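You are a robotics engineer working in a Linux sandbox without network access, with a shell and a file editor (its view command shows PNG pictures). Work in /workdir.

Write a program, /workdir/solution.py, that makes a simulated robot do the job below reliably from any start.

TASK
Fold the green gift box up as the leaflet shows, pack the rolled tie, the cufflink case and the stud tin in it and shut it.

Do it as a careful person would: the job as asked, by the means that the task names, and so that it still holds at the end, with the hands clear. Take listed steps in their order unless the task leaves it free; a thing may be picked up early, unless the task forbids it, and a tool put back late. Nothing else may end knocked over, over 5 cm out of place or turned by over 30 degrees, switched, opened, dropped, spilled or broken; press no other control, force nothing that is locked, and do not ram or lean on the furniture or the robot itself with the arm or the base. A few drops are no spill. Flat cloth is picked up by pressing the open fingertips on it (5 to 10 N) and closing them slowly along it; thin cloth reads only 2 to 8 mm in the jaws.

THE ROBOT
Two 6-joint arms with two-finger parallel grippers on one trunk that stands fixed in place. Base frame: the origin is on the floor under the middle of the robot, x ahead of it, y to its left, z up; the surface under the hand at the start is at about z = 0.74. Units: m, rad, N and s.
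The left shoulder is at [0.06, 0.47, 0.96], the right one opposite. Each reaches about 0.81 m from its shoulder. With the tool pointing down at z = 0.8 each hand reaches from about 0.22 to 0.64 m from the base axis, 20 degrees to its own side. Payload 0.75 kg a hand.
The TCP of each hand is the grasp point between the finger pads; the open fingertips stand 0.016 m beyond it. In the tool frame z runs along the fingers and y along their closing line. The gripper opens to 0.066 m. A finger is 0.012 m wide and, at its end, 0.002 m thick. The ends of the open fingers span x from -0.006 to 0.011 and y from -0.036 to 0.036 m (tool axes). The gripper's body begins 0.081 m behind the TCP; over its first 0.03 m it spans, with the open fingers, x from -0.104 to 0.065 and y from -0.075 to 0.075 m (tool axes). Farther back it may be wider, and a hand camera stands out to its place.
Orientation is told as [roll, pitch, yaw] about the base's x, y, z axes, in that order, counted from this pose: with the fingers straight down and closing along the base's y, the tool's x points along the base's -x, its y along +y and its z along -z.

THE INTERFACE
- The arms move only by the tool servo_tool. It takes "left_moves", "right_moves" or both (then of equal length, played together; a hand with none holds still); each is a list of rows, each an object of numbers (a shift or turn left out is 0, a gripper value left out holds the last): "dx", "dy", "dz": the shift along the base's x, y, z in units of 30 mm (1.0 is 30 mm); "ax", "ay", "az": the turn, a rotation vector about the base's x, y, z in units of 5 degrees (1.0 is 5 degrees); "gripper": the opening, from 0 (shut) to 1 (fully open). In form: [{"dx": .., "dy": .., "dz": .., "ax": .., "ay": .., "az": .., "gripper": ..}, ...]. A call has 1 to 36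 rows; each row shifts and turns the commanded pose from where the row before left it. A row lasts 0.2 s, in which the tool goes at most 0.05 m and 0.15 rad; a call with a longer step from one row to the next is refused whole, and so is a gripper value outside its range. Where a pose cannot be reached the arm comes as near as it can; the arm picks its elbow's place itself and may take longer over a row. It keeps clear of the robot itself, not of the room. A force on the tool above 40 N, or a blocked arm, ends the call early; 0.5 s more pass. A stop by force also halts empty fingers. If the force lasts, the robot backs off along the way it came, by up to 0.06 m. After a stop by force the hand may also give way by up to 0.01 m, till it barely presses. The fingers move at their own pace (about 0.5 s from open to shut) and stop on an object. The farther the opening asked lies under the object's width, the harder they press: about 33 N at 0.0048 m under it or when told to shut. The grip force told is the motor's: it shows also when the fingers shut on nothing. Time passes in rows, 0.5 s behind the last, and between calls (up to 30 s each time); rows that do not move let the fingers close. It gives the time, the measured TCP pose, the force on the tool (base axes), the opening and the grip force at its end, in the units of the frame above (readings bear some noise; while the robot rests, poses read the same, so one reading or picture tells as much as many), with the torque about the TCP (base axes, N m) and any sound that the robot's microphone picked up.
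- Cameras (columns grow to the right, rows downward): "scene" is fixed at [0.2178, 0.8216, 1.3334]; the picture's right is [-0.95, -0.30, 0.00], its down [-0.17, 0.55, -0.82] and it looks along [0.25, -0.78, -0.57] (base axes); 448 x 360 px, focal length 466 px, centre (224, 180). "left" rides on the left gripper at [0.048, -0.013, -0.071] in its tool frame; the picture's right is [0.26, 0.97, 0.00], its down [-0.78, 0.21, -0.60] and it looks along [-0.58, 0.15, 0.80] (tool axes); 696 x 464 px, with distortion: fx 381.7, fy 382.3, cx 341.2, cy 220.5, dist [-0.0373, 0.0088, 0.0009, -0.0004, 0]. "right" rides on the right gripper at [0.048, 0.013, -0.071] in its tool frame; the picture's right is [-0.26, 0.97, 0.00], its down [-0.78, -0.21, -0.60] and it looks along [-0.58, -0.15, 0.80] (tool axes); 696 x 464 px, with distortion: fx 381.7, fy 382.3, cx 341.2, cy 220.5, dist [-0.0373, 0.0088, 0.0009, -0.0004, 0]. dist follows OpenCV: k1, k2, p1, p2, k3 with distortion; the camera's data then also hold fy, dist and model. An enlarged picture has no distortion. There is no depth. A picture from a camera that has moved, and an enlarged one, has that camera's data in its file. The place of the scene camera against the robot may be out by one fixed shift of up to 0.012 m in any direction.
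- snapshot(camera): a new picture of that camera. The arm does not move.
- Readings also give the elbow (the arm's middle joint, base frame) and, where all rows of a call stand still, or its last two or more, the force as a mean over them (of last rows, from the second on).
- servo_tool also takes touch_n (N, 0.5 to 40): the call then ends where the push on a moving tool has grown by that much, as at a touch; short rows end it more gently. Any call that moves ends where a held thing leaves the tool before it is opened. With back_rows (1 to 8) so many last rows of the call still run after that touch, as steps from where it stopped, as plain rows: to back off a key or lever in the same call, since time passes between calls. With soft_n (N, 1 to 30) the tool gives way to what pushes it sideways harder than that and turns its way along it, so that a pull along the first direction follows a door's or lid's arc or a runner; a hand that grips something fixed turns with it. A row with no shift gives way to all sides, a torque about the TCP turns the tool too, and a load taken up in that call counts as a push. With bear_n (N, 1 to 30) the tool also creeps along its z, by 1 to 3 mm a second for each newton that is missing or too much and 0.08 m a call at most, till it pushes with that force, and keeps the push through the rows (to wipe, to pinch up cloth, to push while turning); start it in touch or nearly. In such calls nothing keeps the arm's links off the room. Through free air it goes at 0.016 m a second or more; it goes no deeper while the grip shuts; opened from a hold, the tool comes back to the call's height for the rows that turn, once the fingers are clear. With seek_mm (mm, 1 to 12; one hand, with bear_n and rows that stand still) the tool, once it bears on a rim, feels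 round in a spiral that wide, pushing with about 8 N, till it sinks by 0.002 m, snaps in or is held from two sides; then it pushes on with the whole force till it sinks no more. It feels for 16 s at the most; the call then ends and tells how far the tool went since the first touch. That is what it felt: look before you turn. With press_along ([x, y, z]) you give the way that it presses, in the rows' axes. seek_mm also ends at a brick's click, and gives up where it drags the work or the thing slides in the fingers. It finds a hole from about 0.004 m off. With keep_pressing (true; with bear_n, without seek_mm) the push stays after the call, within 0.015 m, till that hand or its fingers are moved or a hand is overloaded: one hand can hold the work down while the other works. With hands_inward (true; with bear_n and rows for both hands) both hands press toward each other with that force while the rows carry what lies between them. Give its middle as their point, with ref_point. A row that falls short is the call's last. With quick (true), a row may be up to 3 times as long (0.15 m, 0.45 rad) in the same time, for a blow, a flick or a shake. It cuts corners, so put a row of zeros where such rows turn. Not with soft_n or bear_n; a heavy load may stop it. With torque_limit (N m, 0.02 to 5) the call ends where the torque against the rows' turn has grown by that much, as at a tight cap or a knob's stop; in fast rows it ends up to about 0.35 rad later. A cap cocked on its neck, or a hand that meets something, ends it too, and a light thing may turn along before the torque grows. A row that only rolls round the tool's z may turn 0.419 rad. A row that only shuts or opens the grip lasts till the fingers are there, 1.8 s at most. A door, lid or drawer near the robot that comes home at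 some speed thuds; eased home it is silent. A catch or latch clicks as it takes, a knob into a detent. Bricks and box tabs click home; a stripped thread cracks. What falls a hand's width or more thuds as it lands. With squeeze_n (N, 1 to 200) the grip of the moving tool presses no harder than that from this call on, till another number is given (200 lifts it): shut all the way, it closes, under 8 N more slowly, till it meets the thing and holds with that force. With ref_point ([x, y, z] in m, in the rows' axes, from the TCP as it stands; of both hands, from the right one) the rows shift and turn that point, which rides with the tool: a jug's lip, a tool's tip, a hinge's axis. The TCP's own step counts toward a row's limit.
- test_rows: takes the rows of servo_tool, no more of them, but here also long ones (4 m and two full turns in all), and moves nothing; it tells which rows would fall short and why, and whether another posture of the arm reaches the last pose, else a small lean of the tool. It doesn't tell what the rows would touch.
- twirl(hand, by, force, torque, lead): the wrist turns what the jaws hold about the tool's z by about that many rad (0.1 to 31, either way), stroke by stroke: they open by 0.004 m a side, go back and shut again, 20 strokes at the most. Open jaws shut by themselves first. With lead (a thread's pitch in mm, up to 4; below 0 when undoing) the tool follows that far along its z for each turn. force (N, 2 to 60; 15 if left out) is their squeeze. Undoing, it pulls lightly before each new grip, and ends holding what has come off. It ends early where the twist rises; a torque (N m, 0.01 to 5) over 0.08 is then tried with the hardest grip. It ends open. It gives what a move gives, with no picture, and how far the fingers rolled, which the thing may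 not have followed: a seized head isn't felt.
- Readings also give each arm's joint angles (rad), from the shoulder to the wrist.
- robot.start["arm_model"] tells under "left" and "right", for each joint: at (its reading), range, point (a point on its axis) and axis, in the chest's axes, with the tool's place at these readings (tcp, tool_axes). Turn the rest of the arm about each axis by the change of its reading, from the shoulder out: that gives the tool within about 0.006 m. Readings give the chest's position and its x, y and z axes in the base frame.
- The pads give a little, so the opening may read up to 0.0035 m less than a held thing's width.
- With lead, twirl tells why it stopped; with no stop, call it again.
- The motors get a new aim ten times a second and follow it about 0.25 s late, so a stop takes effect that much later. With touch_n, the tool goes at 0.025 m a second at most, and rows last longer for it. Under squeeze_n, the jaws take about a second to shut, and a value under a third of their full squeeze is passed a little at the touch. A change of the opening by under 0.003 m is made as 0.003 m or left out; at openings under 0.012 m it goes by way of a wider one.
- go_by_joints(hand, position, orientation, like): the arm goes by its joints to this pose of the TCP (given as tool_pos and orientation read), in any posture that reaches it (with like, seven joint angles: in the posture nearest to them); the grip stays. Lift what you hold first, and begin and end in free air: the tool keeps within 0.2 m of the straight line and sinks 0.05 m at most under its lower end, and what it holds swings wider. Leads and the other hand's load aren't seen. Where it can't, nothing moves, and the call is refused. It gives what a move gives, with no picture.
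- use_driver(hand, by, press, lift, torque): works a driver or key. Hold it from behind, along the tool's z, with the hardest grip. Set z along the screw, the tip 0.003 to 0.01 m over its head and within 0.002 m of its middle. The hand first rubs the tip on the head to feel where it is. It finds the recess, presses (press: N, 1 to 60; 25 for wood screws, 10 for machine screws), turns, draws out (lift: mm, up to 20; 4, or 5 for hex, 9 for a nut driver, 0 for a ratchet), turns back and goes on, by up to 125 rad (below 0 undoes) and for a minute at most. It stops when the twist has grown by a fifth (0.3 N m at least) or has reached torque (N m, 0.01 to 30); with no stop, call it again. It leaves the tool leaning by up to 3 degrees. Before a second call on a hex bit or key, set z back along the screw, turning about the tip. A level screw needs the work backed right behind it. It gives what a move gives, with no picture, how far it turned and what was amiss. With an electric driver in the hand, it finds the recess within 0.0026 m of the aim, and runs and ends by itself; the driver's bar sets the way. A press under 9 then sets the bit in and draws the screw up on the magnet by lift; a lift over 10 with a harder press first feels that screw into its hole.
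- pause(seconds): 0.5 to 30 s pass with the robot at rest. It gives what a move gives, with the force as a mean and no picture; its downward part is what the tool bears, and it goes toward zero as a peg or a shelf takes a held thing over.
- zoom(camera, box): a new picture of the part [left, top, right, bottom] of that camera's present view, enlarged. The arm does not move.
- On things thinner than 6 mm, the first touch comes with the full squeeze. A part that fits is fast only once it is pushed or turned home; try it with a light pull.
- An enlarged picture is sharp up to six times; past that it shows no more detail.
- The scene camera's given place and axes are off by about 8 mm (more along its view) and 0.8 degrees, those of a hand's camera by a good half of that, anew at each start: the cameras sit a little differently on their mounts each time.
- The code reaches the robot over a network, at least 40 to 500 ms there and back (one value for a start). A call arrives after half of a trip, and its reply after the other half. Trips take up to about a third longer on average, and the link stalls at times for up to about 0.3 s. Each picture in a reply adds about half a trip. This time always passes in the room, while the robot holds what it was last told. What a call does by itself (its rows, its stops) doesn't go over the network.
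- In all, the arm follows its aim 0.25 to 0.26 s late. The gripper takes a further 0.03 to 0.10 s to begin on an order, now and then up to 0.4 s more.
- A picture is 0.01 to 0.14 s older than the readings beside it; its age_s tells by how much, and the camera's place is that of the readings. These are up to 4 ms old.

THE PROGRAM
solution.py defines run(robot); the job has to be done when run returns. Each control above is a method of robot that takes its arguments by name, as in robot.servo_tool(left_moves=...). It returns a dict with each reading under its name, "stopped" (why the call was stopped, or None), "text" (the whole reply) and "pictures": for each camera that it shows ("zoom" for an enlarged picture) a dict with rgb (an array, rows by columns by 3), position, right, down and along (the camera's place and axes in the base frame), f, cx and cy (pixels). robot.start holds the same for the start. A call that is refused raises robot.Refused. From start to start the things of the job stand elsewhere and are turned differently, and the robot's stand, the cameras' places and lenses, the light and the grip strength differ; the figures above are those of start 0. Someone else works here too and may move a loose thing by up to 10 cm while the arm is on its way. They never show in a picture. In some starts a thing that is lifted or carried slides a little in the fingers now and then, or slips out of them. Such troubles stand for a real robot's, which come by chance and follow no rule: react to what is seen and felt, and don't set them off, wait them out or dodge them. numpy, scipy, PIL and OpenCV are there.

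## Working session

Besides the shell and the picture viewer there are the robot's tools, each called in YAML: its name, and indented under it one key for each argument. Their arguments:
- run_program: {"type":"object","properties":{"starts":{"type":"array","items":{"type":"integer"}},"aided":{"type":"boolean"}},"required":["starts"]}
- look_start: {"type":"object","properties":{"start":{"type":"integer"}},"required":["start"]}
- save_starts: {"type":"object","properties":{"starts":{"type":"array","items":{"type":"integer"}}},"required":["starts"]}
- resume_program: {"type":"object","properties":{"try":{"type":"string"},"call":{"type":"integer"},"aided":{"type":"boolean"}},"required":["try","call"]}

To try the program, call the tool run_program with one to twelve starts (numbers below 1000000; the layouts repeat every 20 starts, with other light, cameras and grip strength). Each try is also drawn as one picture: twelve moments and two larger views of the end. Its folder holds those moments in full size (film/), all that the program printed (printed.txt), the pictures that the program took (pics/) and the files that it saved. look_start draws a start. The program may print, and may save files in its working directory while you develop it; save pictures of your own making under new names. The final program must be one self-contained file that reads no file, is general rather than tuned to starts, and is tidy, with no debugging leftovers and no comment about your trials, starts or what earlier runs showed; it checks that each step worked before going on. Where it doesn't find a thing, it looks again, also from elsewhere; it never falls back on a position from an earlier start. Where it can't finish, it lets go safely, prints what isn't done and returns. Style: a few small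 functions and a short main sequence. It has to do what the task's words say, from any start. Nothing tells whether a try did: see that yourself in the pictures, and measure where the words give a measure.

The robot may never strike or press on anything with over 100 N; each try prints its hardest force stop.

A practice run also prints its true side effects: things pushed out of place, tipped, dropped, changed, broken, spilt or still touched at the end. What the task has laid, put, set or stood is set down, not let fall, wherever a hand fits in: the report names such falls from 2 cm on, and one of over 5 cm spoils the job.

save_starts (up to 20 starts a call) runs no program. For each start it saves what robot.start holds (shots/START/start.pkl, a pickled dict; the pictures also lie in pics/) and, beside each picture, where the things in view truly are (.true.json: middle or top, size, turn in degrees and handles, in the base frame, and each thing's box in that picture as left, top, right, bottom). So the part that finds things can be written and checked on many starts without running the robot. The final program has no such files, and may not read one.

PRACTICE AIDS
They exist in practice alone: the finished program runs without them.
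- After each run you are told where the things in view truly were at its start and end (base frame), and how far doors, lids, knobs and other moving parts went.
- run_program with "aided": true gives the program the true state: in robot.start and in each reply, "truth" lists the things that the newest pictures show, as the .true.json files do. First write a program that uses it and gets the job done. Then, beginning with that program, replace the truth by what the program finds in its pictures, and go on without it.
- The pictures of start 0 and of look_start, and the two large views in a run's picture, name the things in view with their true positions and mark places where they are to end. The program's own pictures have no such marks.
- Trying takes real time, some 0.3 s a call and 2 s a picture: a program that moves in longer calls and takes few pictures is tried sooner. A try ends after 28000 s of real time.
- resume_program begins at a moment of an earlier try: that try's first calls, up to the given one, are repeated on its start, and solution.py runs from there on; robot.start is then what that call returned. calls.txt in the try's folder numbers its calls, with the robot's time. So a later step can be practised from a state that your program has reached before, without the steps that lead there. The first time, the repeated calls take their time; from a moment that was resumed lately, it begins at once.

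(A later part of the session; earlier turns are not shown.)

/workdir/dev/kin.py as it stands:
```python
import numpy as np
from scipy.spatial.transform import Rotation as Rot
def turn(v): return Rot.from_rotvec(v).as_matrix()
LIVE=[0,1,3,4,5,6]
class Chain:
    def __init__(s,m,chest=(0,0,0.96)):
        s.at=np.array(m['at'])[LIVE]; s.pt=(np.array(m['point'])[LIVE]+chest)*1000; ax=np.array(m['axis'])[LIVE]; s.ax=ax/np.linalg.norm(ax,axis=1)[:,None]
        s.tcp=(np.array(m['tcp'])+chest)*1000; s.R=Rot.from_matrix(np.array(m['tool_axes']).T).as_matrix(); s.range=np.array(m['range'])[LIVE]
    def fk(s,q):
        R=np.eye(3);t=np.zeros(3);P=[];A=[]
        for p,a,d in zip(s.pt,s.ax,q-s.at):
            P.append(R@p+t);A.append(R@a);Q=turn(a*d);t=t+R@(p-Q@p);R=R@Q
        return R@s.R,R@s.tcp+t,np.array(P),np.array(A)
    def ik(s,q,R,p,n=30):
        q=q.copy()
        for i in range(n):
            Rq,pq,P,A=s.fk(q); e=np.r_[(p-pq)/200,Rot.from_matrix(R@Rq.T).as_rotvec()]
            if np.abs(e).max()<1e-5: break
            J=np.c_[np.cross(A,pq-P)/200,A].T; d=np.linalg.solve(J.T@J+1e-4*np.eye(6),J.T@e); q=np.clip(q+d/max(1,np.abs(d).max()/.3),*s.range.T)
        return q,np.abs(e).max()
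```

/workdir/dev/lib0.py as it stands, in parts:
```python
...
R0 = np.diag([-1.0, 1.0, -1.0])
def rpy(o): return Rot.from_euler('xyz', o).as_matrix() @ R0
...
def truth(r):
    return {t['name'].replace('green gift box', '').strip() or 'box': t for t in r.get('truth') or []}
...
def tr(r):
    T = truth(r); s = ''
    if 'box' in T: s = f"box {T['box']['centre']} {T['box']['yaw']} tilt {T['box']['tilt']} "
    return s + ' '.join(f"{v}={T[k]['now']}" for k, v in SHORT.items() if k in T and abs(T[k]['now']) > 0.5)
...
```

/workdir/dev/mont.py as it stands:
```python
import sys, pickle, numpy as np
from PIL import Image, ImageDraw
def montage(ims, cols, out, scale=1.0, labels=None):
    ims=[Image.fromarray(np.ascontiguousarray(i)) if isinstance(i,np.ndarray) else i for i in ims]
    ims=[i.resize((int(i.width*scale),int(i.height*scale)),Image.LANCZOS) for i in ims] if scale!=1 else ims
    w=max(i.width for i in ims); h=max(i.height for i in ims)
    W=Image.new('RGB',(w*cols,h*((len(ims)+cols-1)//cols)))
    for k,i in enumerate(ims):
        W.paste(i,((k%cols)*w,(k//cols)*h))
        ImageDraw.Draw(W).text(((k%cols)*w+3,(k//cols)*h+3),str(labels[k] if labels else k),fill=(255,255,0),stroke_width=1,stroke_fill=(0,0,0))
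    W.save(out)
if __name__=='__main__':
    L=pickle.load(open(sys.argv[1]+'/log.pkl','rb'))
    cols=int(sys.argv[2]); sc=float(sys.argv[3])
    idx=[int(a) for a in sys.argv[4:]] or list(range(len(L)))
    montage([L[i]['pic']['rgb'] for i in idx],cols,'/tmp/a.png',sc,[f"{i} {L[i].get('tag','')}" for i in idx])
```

View /tmp/a.png

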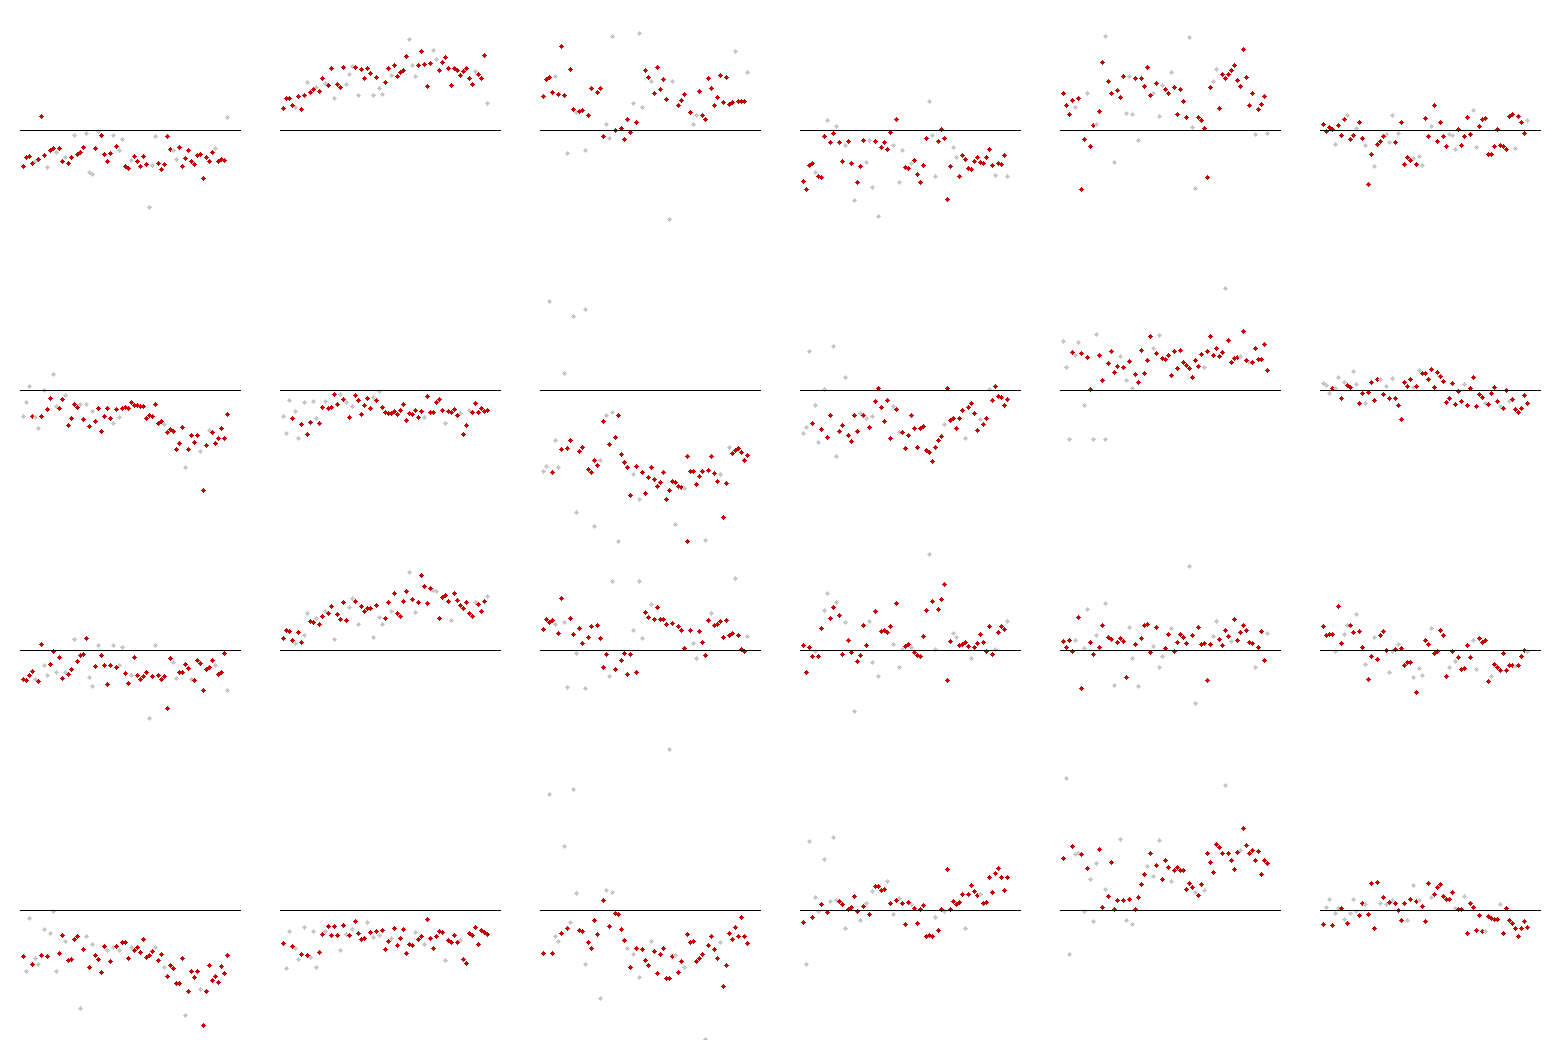

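```bash
cd /workdir; cat > dev/trail3.py <<'E'
import sys, pickle, cv2; sys.path.insert(0,'dev')
from kin import *; from lib0 import rpy
np.set_printoptions(precision=2,suppress=True,linewidth=170)
for run in ('012_start18','012_start3'):
    L=pickle.load(open(f'runs/{run}/trail.pkl','rb'))
    for h in ('left','right'):
      for name,qt,qr_ in (('none',1e-9,1e-9),('2dec',0.3,np.radians(.05)),('0.1mm/1mrad',0.1,0.001),('0.1mm/.1mrad',0.1,0.0001)):
        ch=Chain(L['model'][h]); Q=[];C=[];T=[]; p,R=L['D'][0]['before'][h]; p=p*1000
        for d in L['D']:
            b,c=d['before'][h],d['cmd'][h]; n=d['n']
            p=p+n*np.round((c[0]-b[0])*1000/n/qt)*qt; R=turn(n*np.round(Rot.from_matrix(c[1]@b[1].T).as_rotvec()/n/qr_)*qr_)@R
            q=np.array(d['r'][h+'_joint angles'])[LIVE]
            Q.append(ch.ik(q,rpy(d['r'][h+'_orientation']),1000*np.array(d['r'][h+'_tool_pos']))[0]); C.append(ch.ik(q,R,p)[0])
        Q,C=np.array(Q),np.array(C); dq=np.diff(Q,axis=0); X=[];Y=[];JJ=[]
        for i in range(1,len(Q)):
            Rq,pq,P,A=ch.fk(Q[i]); J=np.c_[np.cross(A,pq-P),A*57.3].T; Ji=np.linalg.inv(J)*57.3
            com=[(0.9,pq-Rq[:,2]*120-Rq[:,0]*10,6),(0.4,P[4],4),(0.9,(P[2]+P[3])/2*0.6+P[3]*.4,3),(0.8,(P[1]+2*P[2])/3,2)]
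            tau=[sum(m*9.81*np.cross(c-P[j],[0,0,-1])@A[j]/1000 for m,c,n in com if j<n) for j in range(6)]
            for j in range(6):
                if abs(dq[i-1,j])>np.radians(.4): X.append(np.r_[np.eye(6)[j]*np.sign(dq[i-1,j]),Ji[j],np.eye(6)[j]*tau[j]]); Y.append(np.degrees(C[i,j]-Q[i,j])); JJ.append(j)
        X,Y,JJ=np.array(X),np.array(Y),np.array(JJ); x=np.linalg.solve(X.T@X+1e-3*np.eye(18),X.T@Y); r=Y-X@x
        print(run,h,name,'res',np.array([r[JJ==j].std() for j in range(6)]),'band',x[:6],'off',x[6:12],'sag',x[13:17])
E
python3 dev/trail3.py
```

```text
012_start18 left none res [0.29 0.39 0.26 0.83 0.44 0.97] band [0.21 0.85 0.55 0.41 0.28 0.35] off [ 5.44 -7.02 -0.46  0.15 -0.97  0.09] sag [0.   0.13 2.38 0.25]
012_start18 left 2dec res [0.63 0.75 0.76 1.25 0.66 1.57] band [0.29 0.94 0.54 0.27 0.31 0.22] off [ 6.67 -7.81 -3.4   0.98 -0.09 -0.01] sag [-0.24  0.29  1.07  1.18]
012_start18 left 0.1mm/1mrad res [0.36 0.51 0.31 1.   0.46 1.04] band [0.24 0.89 0.56 0.43 0.28 0.33] off [13.53 -9.56  3.4  -0.56 -0.59  1.21] sag [-0.06  0.48  2.69 -1.94]
012_start18 left 0.1mm/.1mrad res [0.24 0.35 0.27 0.79 0.45 0.9 ] band [0.18 0.87 0.55 0.39 0.28 0.32] off [ 5.2  -4.77 -2.91  0.42 -0.65  0.18] sag [-0.05  0.11  1.68  0.36]
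012_start18 right none res [0.14 0.28 0.3  0.35 0.31 0.4 ] band [0.19 0.99 0.5  0.24 0.24 0.26] off [ 2.6   1.84 -1.85  0.1   0.29  0.22] sag [-0.18  0.02  0.64  0.52]
012_start18 right 2dec res [0.27 0.32 1.37 0.86 1.55 0.85] band [0.13 0.97 0.42 0.28 0.17 0.37] off [-0.92 -6.44 -5.49 -1.69  1.79  1.13] sag [-0.19 -0.3  -0.99 -0.43]
012_start18 right 0.1mm/1mrad res [0.16 0.64 0.51 0.67 0.67 0.86] band [0.19 1.09 0.5  0.3  0.23 0.32] off [ -1.23   0.62 -18.66  -1.17   2.34   0.38] sag [-0.44  0.01 -0.09  0.24]
012_start18 right 0.1mm/.1mrad res [0.15 0.25 0.19 0.49 0.31 0.45] band [0.2  1.   0.48 0.23 0.25 0.25] off [ 4.4   4.05 -2.46  0.62 -0.13  0.12] sag [-0.19  0.13  1.87  1.28]
012_start3 left none res [0.26 0.34 0.24 0.82 0.35 0.95] band [0.24 0.96 0.5  0.38 0.28 0.41] off [ 1.05 -3.55 -2.63 -0.21  0.3   0.04] sag [-0.02  0.01  1.22 -1.51]
012_start3 left 2dec res [0.57 0.71 0.72 1.16 0.59 1.42] band [0.34 1.06 0.5  0.23 0.33 0.3 ] off [ 3.29 -3.75 -8.13  0.67  0.86 -0.08] sag [-0.28  0.17 -0.21 -0.05]
012_start3 left 0.1mm/1mrad res [0.29 0.51 0.33 0.8  0.47 0.87] band [0.26 0.99 0.5  0.41 0.3  0.42] off [10.6  -6.41  4.53 -1.02 -0.47  1.46] sag [-0.07  0.41  2.37 -2.26]
012_start3 left 0.1mm/.1mrad res [0.21 0.32 0.21 0.81 0.37 0.89] band [0.2  0.98 0.51 0.35 0.29 0.37] off [-0.02 -0.35 -3.93  0.07  0.73  0.12] sag [-0.07 -0.02  0.46 -1.49]
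012_start3 right none res [0.16 0.22 0.28 0.51 0.29 0.57] band [0.2  1.06 0.48 0.24 0.3  0.22] off [ 1.68  0.8  -6.33 -0.85  0.4   0.3 ] sag [-0.15 -0.12  0.46  0.94]
012_start3 right 2dec res [0.25 0.31 1.38 0.97 1.51 0.95] band [0.16 1.   0.43 0.31 0.21 0.31] off [ 3.41 -1.5  -4.   -1.81  1.41  1.37] sag [-0.13 -0.27  0.43  0.32]
012_start3 right 0.1mm/1mrad res [0.17 0.62 0.5  0.8  0.65 0.91] band [0.2  1.14 0.48 0.3  0.28 0.28] off [ -2.92   0.16 -24.59  -1.93   2.3    0.24] sag [-0.43 -0.13 -0.39  0.79]
012_start3 right 0.1mm/.1mrad res [0.15 0.2  0.24 0.73 0.37 0.71] band [0.22 1.07 0.45 0.23 0.31 0.2 ] off [ 3.03  3.89 -7.67 -0.32 -0.    0.11] sag [-0.17  0.02  2.12  2.02]
```

```bash
cd /workdir
cat > dev/motion.py <<'E'
import numpy as np
from scipy.spatial.transform import Rotation as Rot

LIVE = [0, 1, 3, 4, 5, 6]
TRAIL = np.radians([0.2, 1.0, 0.5, 0.3, 0.28, 0.28])
DOWN = np.diag([-1.0, 1.0, -1.0])
UP = np.array([0.0, 0.0, 1.0])
TABLE = 740.0
OPEN = 66.0
TIP = 16.0


class Trouble(Exception):
    pass


def turn(vector):
    x, y, z = vector
    angle = (x * x + y * y + z * z) ** 0.5 + 1e-12
    K = np.array([[0, -z, y], [z, 0, -x], [-y, x, 0]]) / angle
    return np.eye(3) + np.sin(angle) * K + (1 - np.cos(angle)) * K @ K


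def turn_of(R):
    return Rot.from_matrix(R).as_rotvec()


class Arm:
    def __init__(self, side, start):
        model, chest = start['arm_model'][side], np.array(start['chest position'])
        self.side = side
        self.home, self.range = np.array(model['at'])[LIVE], np.array(model['range'])[LIVE]
        self.points = (np.array(model['point'])[LIVE] + chest) * 1000
        self.axes = np.array(model['axis'])[LIVE] / np.linalg.norm(np.array(model['axis'])[LIVE], axis=1)[:, None]
        self.tool = Rot.from_matrix(np.array(model['tool_axes']).T).as_matrix(), (np.array(model['tcp']) + chest) * 1000
        self.offset = np.zeros(6)
        self.read(start)
        self.aim, self.sense, self.grip = self.q, np.zeros(6), OPEN

    def chain(self, q):
        R, t, points, axes = np.eye(3), np.zeros(3), [], []
        for point, axis, angle in zip(self.points, self.axes, q - self.home):
            points.append(R @ point + t)
            axes.append(R @ axis)
            Q = turn(axis * angle)
            R, t = R @ Q, t + R @ (point - Q @ point)
        return R @ self.tool[0], R @ self.tool[1] + t, np.array(points), np.array(axes)

    def inverse(self, R, p, q):
        for _ in range(40):
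            Rq, pq, points, axes = self.chain(q)
            miss = np.r_[(p - pq) / 200, turn_of(R @ Rq.T)]
            if np.abs(miss).max() < 1e-4:
                break
            J = np.c_[np.cross(axes, pq - points) / 200, axes].T
            step = np.linalg.solve(J.T @ J + 1e-4 * np.eye(6), J.T @ miss)
            q = np.clip(q + step / max(1, np.abs(step).max() / 0.4), *self.range.T)
        return q, np.abs(miss).max() < 1e-3

    def read(self, reply):
        R = Rot.from_euler('xyz', reply[self.side + '_orientation']).as_matrix() @ DOWN
        self.q = self.inverse(R, 1000 * np.array(reply[self.side + '_tool_pos']), np.array(reply[self.side + '_joint angles'])[LIVE])[0]
        self.width = 1000 * reply[self.side + '_gripper_width']
        self.force = np.array(reply[self.side + '_wrist_force'])

    def pose(self, q=None):
        return self.chain((self.q if q is None else q) + self.offset)[:2]

    def solve(self, R, p, seed=None):
        q, reached = self.inverse(R, p, (self.q if seed is None else seed) + self.offset)
        return q - self.offset if reached else None


class Rig:
    def __init__(self, robot):
        self.robot = robot
        self.left, self.right = self.arms = [Arm(side, robot.start) for side in ('left', 'right')]
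        self.reply = robot.start

    def play(self, arm, joints, grips, free=True, **options):
        """Runs through joint waypoints, leading each joint by as much as its friction makes it trail."""
        rows, before, last = [], arm.q, arm.chain(arm.aim)[:2]
        turned = arm.q.copy()
        for q, grip in zip(joints, grips):
            moved = np.abs(q - turned) > 0.002
            arm.sense = np.where(moved, np.sign(q - turned), arm.sense)
            turned = np.where(moved, q, turned)
            arm.aim = q + TRAIL * arm.sense
            R, p = arm.chain(arm.aim)[:2]
            step = np.r_[(p - last[1]) / 30, np.degrees(turn_of(R @ last[0].T)) / 5]
            parts = int(max(np.linalg.norm(step[:3]) / 1.6, np.linalg.norm(step[3:]) / 1.65)) + 1
            rows += [dict(zip(('dx', 'dy', 'dz', 'ax', 'ay', 'az', 'gripper'), map(float, (*step / parts, np.clip(grip / OPEN, 0, 1)))))] * parts
            last, arm.grip = (R, p), grip
        for i in range(0, len(rows), 36):
            self.reply = self.robot.servo_tool(**{arm.side + '_moves': rows[i:i + 36]}, **options)
            for each in self.arms:
                each.read(self.reply)
            if self.reply['stopped']:
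                for each in self.arms:
                    each.aim, each.sense = each.q, np.zeros(6)
                return False
        if free:
            ran = (arm.q - before) * arm.sense > 0.006
            arm.aim = np.where(ran, arm.q + TRAIL * arm.sense, arm.aim)
        return True

    def follow(self, arm, path, pace=8.0, free=True, **options):
        """Moves the tool along straight lines through (R, p, opening) waypoints, pace mm a row."""
        joints, grips = [arm.q if free else arm.aim - TRAIL * arm.sense], [arm.grip]
        for R, p, grip in path:
            (R0, p0), grip0 = arm.pose(joints[-1]), grips[-1]
            spin = turn_of(R @ R0.T)
            n = int(max(np.linalg.norm(p - p0), 100 * np.linalg.norm(spin), abs(grip - grip0) / 2) / pace) + 1
            for k in np.arange(1, n + 1) / n:
                joints.append(arm.solve(turn(spin * k) @ R0, p0 + (p - p0) * k, joints[-1]))
                grips.append(grip0 + (grip - grip0) * k)
                if joints[-1] is None:
                    raise Trouble('a pose is out of reach')
        return self.play(arm, joints[1:], grips[1:], free, **options)

    def swing(self, arm, q, grip=None):
        """Moves by the joints through free air."""
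        n = int(np.abs(q - arm.q).max() / 0.07) + 1
        return self.play(arm, np.linspace(arm.q, q, n + 1)[1:], [arm.grip if grip is None else grip] * n)
E
cat > dev/xp.py <<'E'
"""helpers for physics experiments (aided, start 18)"""
import sys, pickle; sys.path.insert(0,'/workdir/dev')
from motion import *
from lib0 import truth, tr
np.set_printoptions(precision=1, suppress=True, linewidth=170)
LOG=[]
class X(Rig):
    def __init__(s, robot):
        robot.start.setdefault('arm_model', pickle.load(open('/workdir/shots/18/start.pkl','rb'))['arm_model'])
        super().__init__(robot)
        s.left.offset=np.radians([-0.1,-0.1,0.21,0.4,-0.26,1.21]); s.right.offset=np.radians([1.17,0.17,-0.09,-2.98,-0.3,-1.72])
        s.sc=pickle.load(open('/workdir/shots/18/start.pkl','rb'))['pictures']['scene']
        s.frame()
    def frame(s):
        b=truth(s.reply)['box']; s.B=turn(UP*np.radians(b['yaw'])); s.o=np.array([b['centre'][0]*1000,b['centre'][1]*1000,740])
    def W(s,*p): return s.o+s.B@np.array(p,float)
    def tips(s,arm):
        R,p=arm.pose(); return [s.B.T@(p+R@[0,k*arm.width/2,TIP]-s.o) for k in (-1,1)]
    def say(s,arm,tag):
        print(tag,*s.tips(arm),'w %.1f g %.0f'%(arm.width,s.reply[arm.side+'_grip_force']),'F',s.B.T@arm.force,s.reply['stopped'] or '','|',tr(s.reply), ' '.join(l for l in s.reply['text'].split('\n') if 'ound' in l or 'click' in l))
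    def snap(s,cam,tag='',at=None,w=40):
        if at is None: r=s.robot.snapshot(camera=cam); pic=r['pictures'][cam]
        else:
            p=s.sc; d=at/1000-p['position']; c=np.array([p['cx']+p['f']*d@p['right']/(d@p['along']),p['cy']+p['f']*d@p['down']/(d@p['along'])])
            x0=int(np.clip(c[0]-w*1.245,0,448-2.49*w)); y0=int(np.clip(c[1]-w,0,360-2*w)); r=s.robot.zoom(camera=cam,box=[x0,y0,int(x0+2.49*w),y0+2*w]); pic=r['pictures']['zoom']
        s.reply['truth']=r.get('truth'); LOG.append(dict(cam=cam,pic=pic,tag=tag,truth=r.get('truth'),q={a.side:a.q for a in s.arms},w={a.side:a.width for a in s.arms}))
    def dump(s): pickle.dump(LOG,open('log.pkl','wb'))
def tool(closing, pointing=-UP):
    z=np.array(pointing,float); z/=np.linalg.norm(z); y=np.array(closing,float); y-=z*(y@z); y/=np.linalg.norm(y); return np.c_[np.cross(y,z),y,z]
E
cat > solution.py <<'E'
import sys; sys.path.insert(0,'/workdir/dev')
from xp import *
def run(robot):
    r=X(robot); a=r.right; u,v,_=r.B.T
    r.follow(r.left,[(r.left.pose()[0],np.array([330,300,1000.]),66)],pace=30)
    out=u; H=r.W(91.5,-35,0); axis=np.cross(out,UP)
    def P(phi,w,inner=-9,z=3,grip=None):
        Q=turn(axis*np.radians(phi)); R=Q@tool(out,-UP+0.25*v); f=np.sign(R[:,1]@out)
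        return R,H+out*inner+UP*(z+1.3)-R@[0,-f*w/2,TIP],w if grip is None else grip
    R,p,_=P(-3,66,z=60); print(np.degrees(a.solve(R,p)))
    r.swing(a,a.solve(R,p)); r.say(a,'above')
    r.follow(a,[P(-3,66,z=12)]); r.say(a,'near')
    r.follow(a,[P(-3,66,z=7)]); r.say(a,'near')
    r.follow(a,[P(-3,66,z=-4)],pace=3,free=False); r.snap('right','down'); r.say(a,'down')
    r.follow(a,[P(-3,54,z=-4)],pace=2,free=False); r.say(a,'closed')
    for th in (10,20,30,42):
        E=np.array([48*np.cos(np.radians(th))+9,48*np.sin(np.radians(th))-2]); phi=np.degrees(np.arctan2(E[1],E[0]))
        r.follow(a,[P(phi,np.linalg.norm(E)-3,z=-4)],pace=4,free=False); r.say(a,f'roll {th}')
    r.snap('right','rolled'); r.snap('scene','rolled',H)
    r.follow(a,[P(phi,66,z=-4)],pace=4,free=False); r.say(a,'opened')
    r.follow(a,[P(2,66,z=-4)],pace=6,free=False); r.say(a,'back')
    r.snap('right','back'); r.snap('scene','back',H)
    r.dump()
E
```

```text
(no output)
```

run_program:
  starts: [18]
  aided: true

```text
start 18: the program crashed; ended at 21 s after 10 calls; force stops 0; side effects: gift box is still touched; picture: runs/013_start18/film.png
truly, at the start (base frame, m): green gift box middle [0.387, 0.006, 0.741], turned -13.0 degrees; rolled tie middle [0.572, -0.323, 0.757], turned 171.0 degrees; green gift box inside top [0.387, 0.007, 0.743], turned -13.0 degrees; cufflink case middle [0.317, -0.36, 0.753], turned 135.0 degrees; stud tin middle [0.565, -0.128, 0.751], turned -126.0 degrees; green gift box left side middle [0.274, 0.033, 0.741], turned to 0.0 degrees (shut 90.0, open 0.0); green gift box left front ear middle [0.25, -0.072, 0.741], turned to -0.0 degrees (shut 90.0, open 0.0); green gift box left back ear middle [0.299, 0.135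, 0.741], turned to 0.0 degrees (shut 90.0, open 0.0); green gift box inner wall middle [0.35, -0.15, 0.741], turned to 0.0 degrees (shut 90.0, open 0.0); green gift box front wall middle [0.362, -0.097, 0.741], turned to -0.0 degrees (shut 90.0, open 0.0); green gift box back wall middle [0.411, 0.109, 0.741], turned to -0.0 degrees (shut 90.0, open 0.0); green gift box wall top middle [0.356, -0.124, 0.741], turned to -0.0 degrees (shut 90.0, open 0.0); green gift box right side middle [0.499, -0.021, 0.741], turned to 0.0 degrees (shut 90.0, open 0.0); green gift box left lid wing middle [0.333, 0.234, 0.741], turned to 0.0 degrees (shut 90.0, open 0.0); green gift box right front ear middle [0.474, -0.125, 0.741], turned to -0.0 degrees (shut 90.0, open 0.0); green gift box lid middle [0.434, 0.207, 0.741], turned to 0.0 degrees (shut 90.0, open 0.0)
truly, at the end (base frame, m): green gift box middle [0.387, 0.006, 0.741], turned -13.0 degrees; rolled tie middle [0.572, -0.323, 0.757], turned 171.0 degrees; green gift box inside top [0.387, 0.007, 0.743], turned -13.0 degrees; cufflink case middle [0.317, -0.36, 0.753], turned 135.0 degrees; stud tin middle [0.565, -0.128, 0.751], turned -126.0 degrees; green gift box right side middle [0.499, -0.021, 0.742], turned to 0.0 degrees (shut 90.0, open 0.0); green gift box right front ear middle [0.474, -0.126, 0.742], turned to 0.0 degrees (shut 90.0, open 0.0); green gift box front wall middle [0.362, -0.097, 0.742], turned to 0.0 degrees (shut 90.0, open 0.0); green gift box right back ear middle [0.523, 0.081, 0.742], turned to 0.0 degrees (shut 90.0, open 0.0); green gift box wall top middle [0.356, -0.124, 0.742], turned to -0.0 degrees (shut 90.0, open 0.0); green gift box inner wall middle [0.349, -0.15, 0.742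], turned to -0.0 degrees (shut 90.0, open 0.0); green gift box back wall middle [0.411, 0.109, 0.742], turned to 0.0 degrees (shut 90.0, open 0.0); green gift box left side middle [0.274, 0.033, 0.742], turned to -0.0 degrees (shut 90.0, open 0.0); green gift box left front ear middle [0.249, -0.072, 0.742], turned to 0.0 degrees (shut 90.0, open 0.0); green gift box right lid wing middle [0.538, 0.185, 0.742], turned to 0.0 degrees (shut 90.0, open 0.0); green gift box left back ear middle [0.299, 0.135, 0.742], turned to 0.0 degrees (shut 90.0, open 0.0)
truly, parts that move: green gift box left side turns from 90 (shut) to 0 (open) degrees: 0 at the start, 0 to 0 on the way, -0 at the end; green gift box left front ear turns from 90 (shut) to 0 (open) degrees: -0 at the start, -0 to -0 on the way, 0 at the end; green gift box left back ear turns from 90 (shut) to 0 (open) degrees: 0 at the start, 0 to 0 on the way, 0 at the end; green gift box inner wall turns from 90 (shut) to 0 (open) degrees: 0 at the start, 0 to 0 on the way, -0 at the end; green gift box front wall turns from 90 (shut) to 0 (open) degrees: -0 at the start, -0 to -0 on the way, 0 at the end; green gift box back wall turns from 90 (shut) to 0 (open) degrees: -0 at the start, -0 to -0 on the way, 0 at the end; green gift box wall top turns from 90 (shut) to 0 (open) degrees: -0 at the start, -0 to -0 on the way, -0 at the end; green gift box right side turns from 90 (shut) to 0 (open) degrees: 0 at the start, 0 to 0 on the way, 0 at the end
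[ 38.9  52.7  53.7  14.9  64.7 140.8]
above [ 80.3 -37.6  50.8] [146.1 -37.8  46.6] w 66.0 g 0 F [2.1 0.9 2.9]  | box [0.387, 0.006, 0.741] -13.0 tilt 0  
near [ 81.1 -38.9  11.1] [147.  -39.2   7.4] w 66.0 g 0 F [-3.4 -2.9  3.3]  | box [0.387, 0.006, 0.741] -13.0 tilt 0  
near [ 83.5 -34.9   9. ] [149.4 -34.9   5.8] w 66.0 g 0 F [ -9.7 -12.5   4.6]  | box [0.387, 0.006, 0.741] -13.0 tilt 0  
down [ 86.2 -32.4   3.8] [151.7 -32.5   1. ] w 65.5 g 0 F [-12.4 -16.6   8.1]  | box [0.387, 0.006, 0.742] -13.0 tilt 0  
closed [ 87.4 -32.5   3.4] [141.1 -33.1   0.9] w 53.7 g 0 F [13.8 14.6  0.3]  | box [0.387, 0.006, 0.742] -13.0 tilt 0  
roll 10 [ 86.2 -33.    3.6] [139.4 -32.8  10.1] w 53.6 g 0 F [10.5 12.4  0.4]  | box [0.387, 0.006, 0.741] -13.0 tilt 0  
roll 20 [ 86.  -33.2   3.7] [137.7 -32.8  18. ] w 53.6 g 0 F [ 7.3 11.   0.8]  | box [0.387, 0.006, 0.741] -13.0 tilt 0  
roll 30 [ 85.7 -33.    4.2] [134.6 -32.5  26. ] w 53.6 g 0 F [ 6.3 11.2 -0.3]  | box [0.387, 0.006, 0.741] -13.0 tilt 0  
Traceback (most recent call last):
  File "solution.py", line 18, in run
    r.follow(a,[P(phi,np.linalg.norm(E)-3,z=-4)],pace=4,free=False); r.say(a,f'roll {th}')
    ~~~~~~~~^^^^^^^^^^^^^^^^^^^^^^^^^^^^^^^^^^^^^^^^^^^^^^^^^^^^^^^
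  File "/workdir/dev/motion.py", line 118, in follow
    raise Trouble('a pose is out of reach')
motion.Trouble: a pose is out of reach
```

```bash
cd /workdir; cat > solution.py <<'E'
import sys; sys.path.insert(0,'/workdir/dev')
from xp import *
def run(robot):
    r=X(robot); a=r.right; u,v,_=r.B.T
    print(np.degrees(a.range.T))
    r.follow(r.left,[(r.left.pose()[0],np.array([330,300,1000.]),66)],pace=30)
    out=u; H=r.W(91.5,-35,0); axis=np.cross(out,UP)
    def P(phi,w,inner=-9,z=3,grip=None):
        Q=turn(axis*np.radians(phi)); R=Q@tool(-out,-UP+0.25*v); f=np.sign(R[:,1]@out)
        return R,H+out*inner+UP*(z+1.3)-R@[0,-f*w/2,TIP],w if grip is None else grip
    try:
        R,p,_=P(-3,66,z=60); print(np.degrees(a.solve(R,p)))
        r.swing(a,a.solve(R,p)); r.say(a,'above')
        r.follow(a,[P(-3,66,z=12)]); r.say(a,'near')
        r.follow(a,[P(-3,66,z=-5)],pace=3,free=False); r.snap('right','down'); r.say(a,'down')
        r.follow(a,[P(-3,57,z=-5,grip=57)],pace=2,free=False); r.say(a,'closed')
        r.play(a,[a.aim-TRAIL*a.sense]*3,[0]*3,free=False,squeeze_n=8); r.say(a,'squeezed'); r.snap('right','squeezed')
        for th in (10,20,30,42):
            E=np.array([48*np.cos(np.radians(th))+9,48*np.sin(np.radians(th))-2]); phi=np.degrees(np.arctan2(E[1],E[0]))
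            r.follow(a,[P(phi,np.linalg.norm(E),z=-5,grip=0)],pace=4,free=False); r.say(a,f'roll {th}')
        r.snap('right','rolled'); r.snap('scene','rolled',H)
        r.follow(a,[P(phi,66,z=-5)],pace=4,free=False); r.say(a,'opened')
        r.follow(a,[P(2,66,z=-5)],pace=6,free=False); r.say(a,'back')
        r.snap('right','back'); r.snap('scene','back',H)
    finally: r.dump()
E
```

```text
(no output)
```

run_program:
  starts: [18]
  aided: true

```text
start 18: the program ran to its end; ended at 30 s after 18 calls; force stops 0; side effects: gift box is still touched; picture: runs/014_start18/film.png
truly, at the start (base frame, m): green gift box middle [0.387, 0.006, 0.741], turned -13.0 degrees; rolled tie middle [0.572, -0.323, 0.757], turned 171.0 degrees; green gift box inside top [0.387, 0.007, 0.743], turned -13.0 degrees; cufflink case middle [0.317, -0.36, 0.753], turned 135.0 degrees; stud tin middle [0.565, -0.128, 0.751], turned -126.0 degrees; green gift box left side middle [0.274, 0.033, 0.741], turned to 0.0 degrees (shut 90.0, open 0.0); green gift box left front ear middle [0.25, -0.072, 0.741], turned to -0.0 degrees (shut 90.0, open 0.0); green gift box left back ear middle [0.299, 0.135, 0.741], turned to 0.0 degrees (shut 90.0, open 0.0); green gift box inner wall middle [0.35, -0.15, 0.741], turned to 0.0 degrees (shut 90.0, open 0.0); green gift box front wall middle [0.362, -0.097, 0.741], turned to -0.0 degrees (shut 90.0, open 0.0); green gift box back wall middle [0.411, 0.109, 0.741], turned to -0.0 degrees (shut 90.0, open 0.0); green gift box wall top middle [0.356, -0.124, 0.741], turned to -0.0 degrees (shut 90.0, open 0.0); green gift box right side middle [0.499, -0.021, 0.741], turned to 0.0 degrees (shut 90.0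, open 0.0); green gift box left lid wing middle [0.333, 0.234, 0.741], turned to 0.0 degrees (shut 90.0, open 0.0); green gift box right front ear middle [0.474, -0.125, 0.741], turned to -0.0 degrees (shut 90.0, open 0.0); green gift box lid middle [0.434, 0.207, 0.741], turned to 0.0 degrees (shut 90.0, open 0.0)
truly, at the end (base frame, m): green gift box middle [0.395, 0.003, 0.741], turned -12.0 degrees; rolled tie middle [0.572, -0.323, 0.757], turned 171.0 degrees; green gift box inside top [0.395, 0.005, 0.743], turned -12.0 degrees; cufflink case middle [0.317, -0.36, 0.753], turned 135.0 degrees; stud tin middle [0.565, -0.128, 0.751], turned -126.0 degrees; green gift box right side middle [0.508, -0.02, 0.742], turned to 0.5 degrees (shut 90.0, open 0.0); green gift box right front ear middle [0.486, -0.126, 0.742], turned to 0.0 degrees (shut 90.0, open 0.0); green gift box front wall middle [0.373, -0.101, 0.742], turned to 0.0 degrees (shut 90.0, open 0.0); green gift box right back ear middle [0.529, 0.083, 0.742], turned to 0.0 degrees (shut 90.0, open 0.0); green gift box wall top middle [0.368, -0.127, 0.742], turned to 0.0 degrees (shut 90.0, open 0.0); green gift box inner wall middle [0.362, -0.154, 0.742], turned to 0.0 degrees (shut 90.0, open 0.0); green gift box back wall middle [0.416, 0.107, 0.741], turned to 0.0 degrees (shut 90.0, open 0.0); green gift box left side middle [0.281, 0.026, 0.742], turned to 0.0 degrees (shut 90.0, open 0.0); green gift box left front ear middle [0.26, -0.079, 0.742], turned to 0.0 degrees (shut 90.0, open 0.0); green gift box right lid wing middle [0.54, 0.187, 0.742], turned to 0.0 degrees (shut 90.0, open 0.0); green gift box left back ear middle [0.303, 0.129, 0.742], turned to 0.0 degrees (shut 90.0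, open 0.0)
truly, parts that move: green gift box left side turns from 90 (shut) to 0 (open) degrees: 0 at the start, 0 to 0 on the way, 0 at the end; green gift box left front ear turns from 90 (shut) to 0 (open) degrees: -0 at the start, -0 to -0 on the way, 0 at the end; green gift box left back ear turns from 90 (shut) to 0 (open) degrees: 0 at the start, 0 to 0 on the way, 0 at the end; green gift box inner wall turns from 90 (shut) to 0 (open) degrees: 0 at the start, 0 to 0 on the way, 0 at the end; green gift box front wall turns from 90 (shut) to 0 (open) degrees: -0 at the start, -0 to -0 on the way, 0 at the end; green gift box back wall turns from 90 (shut) to 0 (open) degrees: -0 at the start, -0 to -0 on the way, 0 at the end; green gift box wall top turns from 90 (shut) to 0 (open) degrees: -0 at the start, -0 to -0 on the way, 0 at the end; green gift box right side turns from 90 (shut) to 0 (open) degrees: 0 at the start, 0 to 0.8 on the way, 0.5 at the end
[[-175. -104.    2. -175. -105. -175.]
 [ 175.   70.  178.  175.  126.  175.]]
[ 38.9  52.7  53.7  14.9  64.8 -39.1]
above [144.8 -38.6  44.7] [ 79.  -38.4  49.5] w 66.0 g 0 F [-10.3 -13.5   2.2]  | box [0.387, 0.006, 0.741] -13.0 tilt 0  
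near [146.8 -36.4   8.2] [ 80.9 -36.8  12.3] w 66.0 g 0 F [1.8 3.  3.8]  | box [0.387, 0.006, 0.741] -13.0 tilt 0  
down [152.7 -32.1   2.8] [ 86.8 -31.8   5. ] w 66.0 g 0 F [-0.6 -2.7 10.9]  | box [0.389, 0.007, 0.741] -13.0 tilt 0  
closed [144.4 -32.4   2.9] [ 87.4 -31.9   5.3] w 57.0 g 0 F [11.8 12.7 -0.5]  | box [0.389, 0.007, 0.742] -13.0 tilt 0  
squeezed [140.9 -32.3   3. ] [ 88.1 -31.8   5. ] w 52.9 g 8 F [1.6 1.3 9.2]  | box [0.389, 0.007, 0.741] -13.0 tilt 0  
roll 10 [126.4 -31.9   9.2] [ 95.4 -31.9   5.4] w 31.2 g 0 F [ 6.4 11.6 -0.6]  | box [0.391, 0.006, 0.741] -13.0 tilt 0 RS=0.8 
roll 20 [110.2 -34.4   5.5] [110.2 -34.4   5.5] w 0.0 g 16 F [ 7.9 14.1 -3.4]  | box [0.4, 0.0, 0.742] -11.0 tilt 0 RS=0.6 
roll 30 [109.3 -36.9   5.5] [109.3 -36.9   5.5] w 0.0 g 16 F [ 7.2 12.8 -4.8]  | box [0.4, 0.0, 0.742] -11.0 tilt 0 RS=0.6 
roll 42 [107.2 -37.4   8.9] [107.2 -37.4   8.9] w 0.0 g 15 F [ 5.6 12.7 -6.8]  | box [0.4, 0.0, 0.742] -11.0 tilt 0  
opened [145.2 -35.1  44.2] [ 91.5 -35.2   6.3] w 65.8 g 0 F [ 0.2 -4.3 -1. ]  | box [0.396, 0.003, 0.741] -11.0 tilt 0  
back [156.2 -36.    8.7] [ 90.6 -35.6   5.2] w 65.7 g 0 F [ -8.2 -13.3   7.9]  | box [0.395, 0.003, 0.741] -12.0 tilt 0
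```

```bash
cd /workdir; python3 dev/mont.py runs/014_start18 3 0.8
```

```text
(no output)
```

View /tmp/a.png

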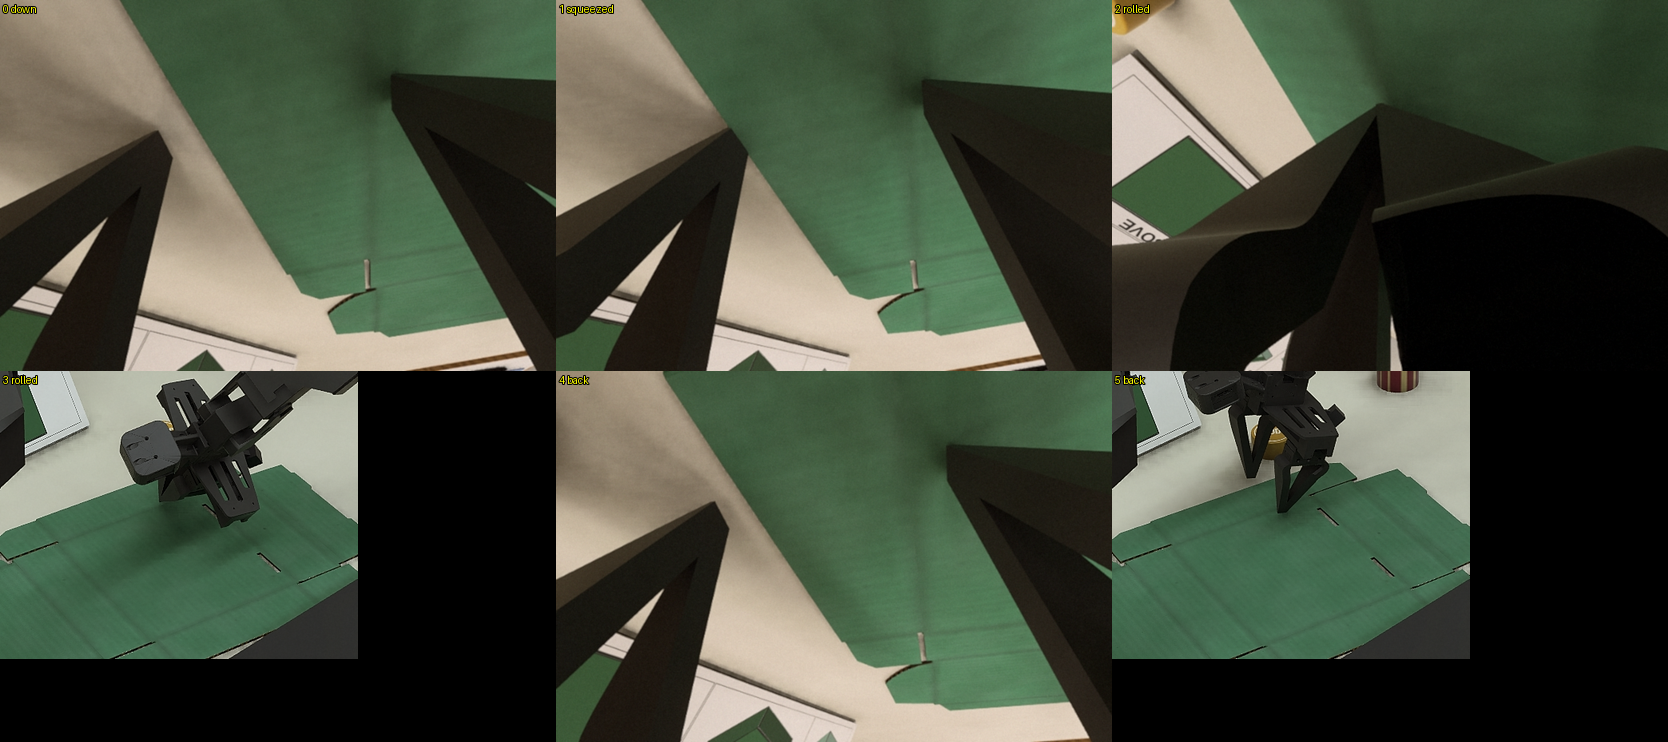

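```bash
cd /workdir; cat >> dev/xp.py <<'E'
def zoom(s,cam,box,tag=''):
    r=s.robot.zoom(camera=cam,box=box); s.reply['truth']=r.get('truth'); LOG.append(dict(cam=cam,pic=r['pictures']['zoom'],tag=tag))
X.zoom=zoom
import builtins
OUT=open('out.txt','w')
def print(*a): builtins.print(*a,file=OUT,flush=True)
E
cat > solution.py <<'E'
import sys; sys.path.insert(0,'/workdir/dev')
from xp import *
def run(robot):
    r=X(robot); a=r.right
    r.follow(r.left,[(r.left.pose()[0],np.array([330,300,1000.]),66)],pace=30)
    def P(phi,w,inner=-13,z=3,grip=None):
        Q=turn(axis*np.radians(phi)); R=Q@tool(-out,-UP+lean*v); f=np.sign(R[:,1]@out)
        return R,H+out*inner+UP*(z+5.5*lean)-R@[0,-f*w/2,TIP],w if grip is None else grip
    try:
      for k,(sq,lean,depth) in enumerate([(3,0,-6),(6,0,-6),(12,0,-8),(3,0.25,-6),(2,0,-3)]):
        r.frame(); u,v,_=r.B.T; out=u; H=r.W(91.5,-55,0); axis=np.cross(out,UP); print('---',sq,lean,depth)
        R,p,_=P(-3,66,z=40); r.swing(a,a.solve(R,p),66)
        r.follow(a,[P(-3,66,z=10)]); r.say(a,'near')
        r.follow(a,[P(-3,66,z=depth)],pace=3,free=False); r.snap('right','down'); r.say(a,'down')
        r.play(a,[a.aim-TRAIL*a.sense]*5,[0]*5,free=False,squeeze_n=sq); r.say(a,'squeezed'); r.zoom('right',[140,110,290,210],f'{k} squeezed')
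        w=a.width
        for phi in (-1,1,3,6,9):
            r.follow(a,[P(phi,w,z=depth,grip=0)],pace=1,free=False); r.say(a,f'roll {phi}')
            if a.width<w-6: break
        r.zoom('right',[140,110,290,210],f'{k} rolled')
        r.play(a,[a.aim-TRAIL*a.sense]*2,[66]*2,free=False)
        r.follow(a,[P(0,66,z=40)],pace=8); r.snap('right')
    finally: r.dump()
E
```

```text
(no output)
```

run_program:
  starts: [18]
  aided: true

```text
start 18: the program ran to its end; ended at 93 s after 64 calls; force stops 0; side effects: none; picture: runs/015_start18/film.png
truly, at the start (base frame, m): green gift box middle [0.387, 0.006, 0.741], turned -13.0 degrees; rolled tie middle [0.572, -0.323, 0.757], turned 171.0 degrees; green gift box inside top [0.387, 0.007, 0.743], turned -13.0 degrees; cufflink case middle [0.317, -0.36, 0.753], turned 135.0 degrees; stud tin middle [0.565, -0.128, 0.751], turned -126.0 degrees; green gift box left side middle [0.274, 0.033, 0.741], turned to 0.0 degrees (shut 90.0, open 0.0); green gift box left front ear middle [0.25, -0.072, 0.741], turned to -0.0 degrees (shut 90.0, open 0.0); green gift box left back ear middle [0.299, 0.135, 0.741], turned to 0.0 degrees (shut 90.0, open 0.0); green gift box inner wall middle [0.35, -0.15, 0.741], turned to 0.0 degrees (shut 90.0, open 0.0); green gift box front wall middle [0.362, -0.097, 0.741], turned to -0.0 degrees (shut 90.0, open 0.0); green gift box back wall middle [0.411, 0.109, 0.741], turned to -0.0 degrees (shut 90.0, open 0.0); green gift box wall top middle [0.356, -0.124, 0.741], turned to -0.0 degrees (shut 90.0, open 0.0); green gift box right side middle [0.499, -0.021, 0.741], turned to 0.0 degrees (shut 90.0, open 0.0); green gift box left lid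 wing middle [0.333, 0.234, 0.741], turned to 0.0 degrees (shut 90.0, open 0.0); green gift box right front ear middle [0.474, -0.125, 0.741], turned to -0.0 degrees (shut 90.0, open 0.0); green gift box lid middle [0.434, 0.207, 0.741], turned to 0.0 degrees (shut 90.0, open 0.0)
truly, at the end (base frame, m): green gift box middle [0.364, 0.019, 0.742], turned -18.0 degrees; rolled tie middle [0.572, -0.323, 0.757], turned 171.0 degrees; green gift box inside top [0.365, 0.02, 0.743], turned -18.0 degrees; cufflink case middle [0.317, -0.36, 0.753], turned 135.0 degrees; stud tin middle [0.565, -0.128, 0.751], turned -126.0 degrees; green gift box right side middle [0.475, -0.016, 0.742], turned to 0.6 degrees (shut 90.0, open 0.0); green gift box right front ear middle [0.442, -0.118, 0.742], turned to 0.4 degrees (shut 90.0, open 0.0); green gift box front wall middle [0.333, -0.082, 0.742], turned to 0.0 degrees (shut 90.0, open 0.0); green gift box wall top middle [0.324, -0.108, 0.742], turned to -0.0 degrees (shut 90.0, open 0.0); green gift box right back ear middle [0.506, 0.084, 0.742], turned to 0.1 degrees (shut 90.0, open 0.0); green gift box inner wall middle [0.316, -0.134, 0.742], turned to 0.0 degrees (shut 90.0, open 0.0); green gift box back wall middle [0.396, 0.12, 0.741], turned to -0.0 degrees (shut 90.0, open 0.0); green gift box left side middle [0.254, 0.054, 0.742], turned to 0.0 degrees (shut 90.0, open 0.0); green gift box right lid wing middle [0.528, 0.187, 0.742], turned to 0.0 degrees (shut 90.0, open 0.0); green gift box left lid wing middle [0.327, 0.25, 0.742], turned to 0.0 degrees (shut 90.0, open 0.0); green gift box lid middle [0.426, 0.216, 0.741], turned to 0.0 degrees (shut 90.0, open 0.0)
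truly, parts that move: green gift box left side turns from 90 (shut) to 0 (open) degrees: 0 at the start, 0 to 0 on the way, 0 at the end; green gift box left front ear turns from 90 (shut) to 0 (open) degrees: -0 at the start, -0 to -0 on the way, 0 at the end; green gift box left back ear turns from 90 (shut) to 0 (open) degrees: 0 at the start, 0 to 0.1 on the way, 0.1 at the end; green gift box inner wall turns from 90 (shut) to 0 (open) degrees: 0 at the start, 0 to 0 on the way, 0 at the end; green gift box front wall turns from 90 (shut) to 0 (open) degrees: -0 at the start, -0 to -0 on the way, 0 at the end; green gift box back wall turns from 90 (shut) to 0 (open) degrees: -0 at the start, -0 to -0 on the way, -0 at the end; green gift box wall top turns from 90 (shut) to 0 (open) degrees: -0 at the start, -0 to -0 on the way, -0 at the end; green gift box right side turns from 90 (shut) to 0 (open) degrees: 0 at the start, -0.1 to 9.6 on the way, 0.6 at the end
```

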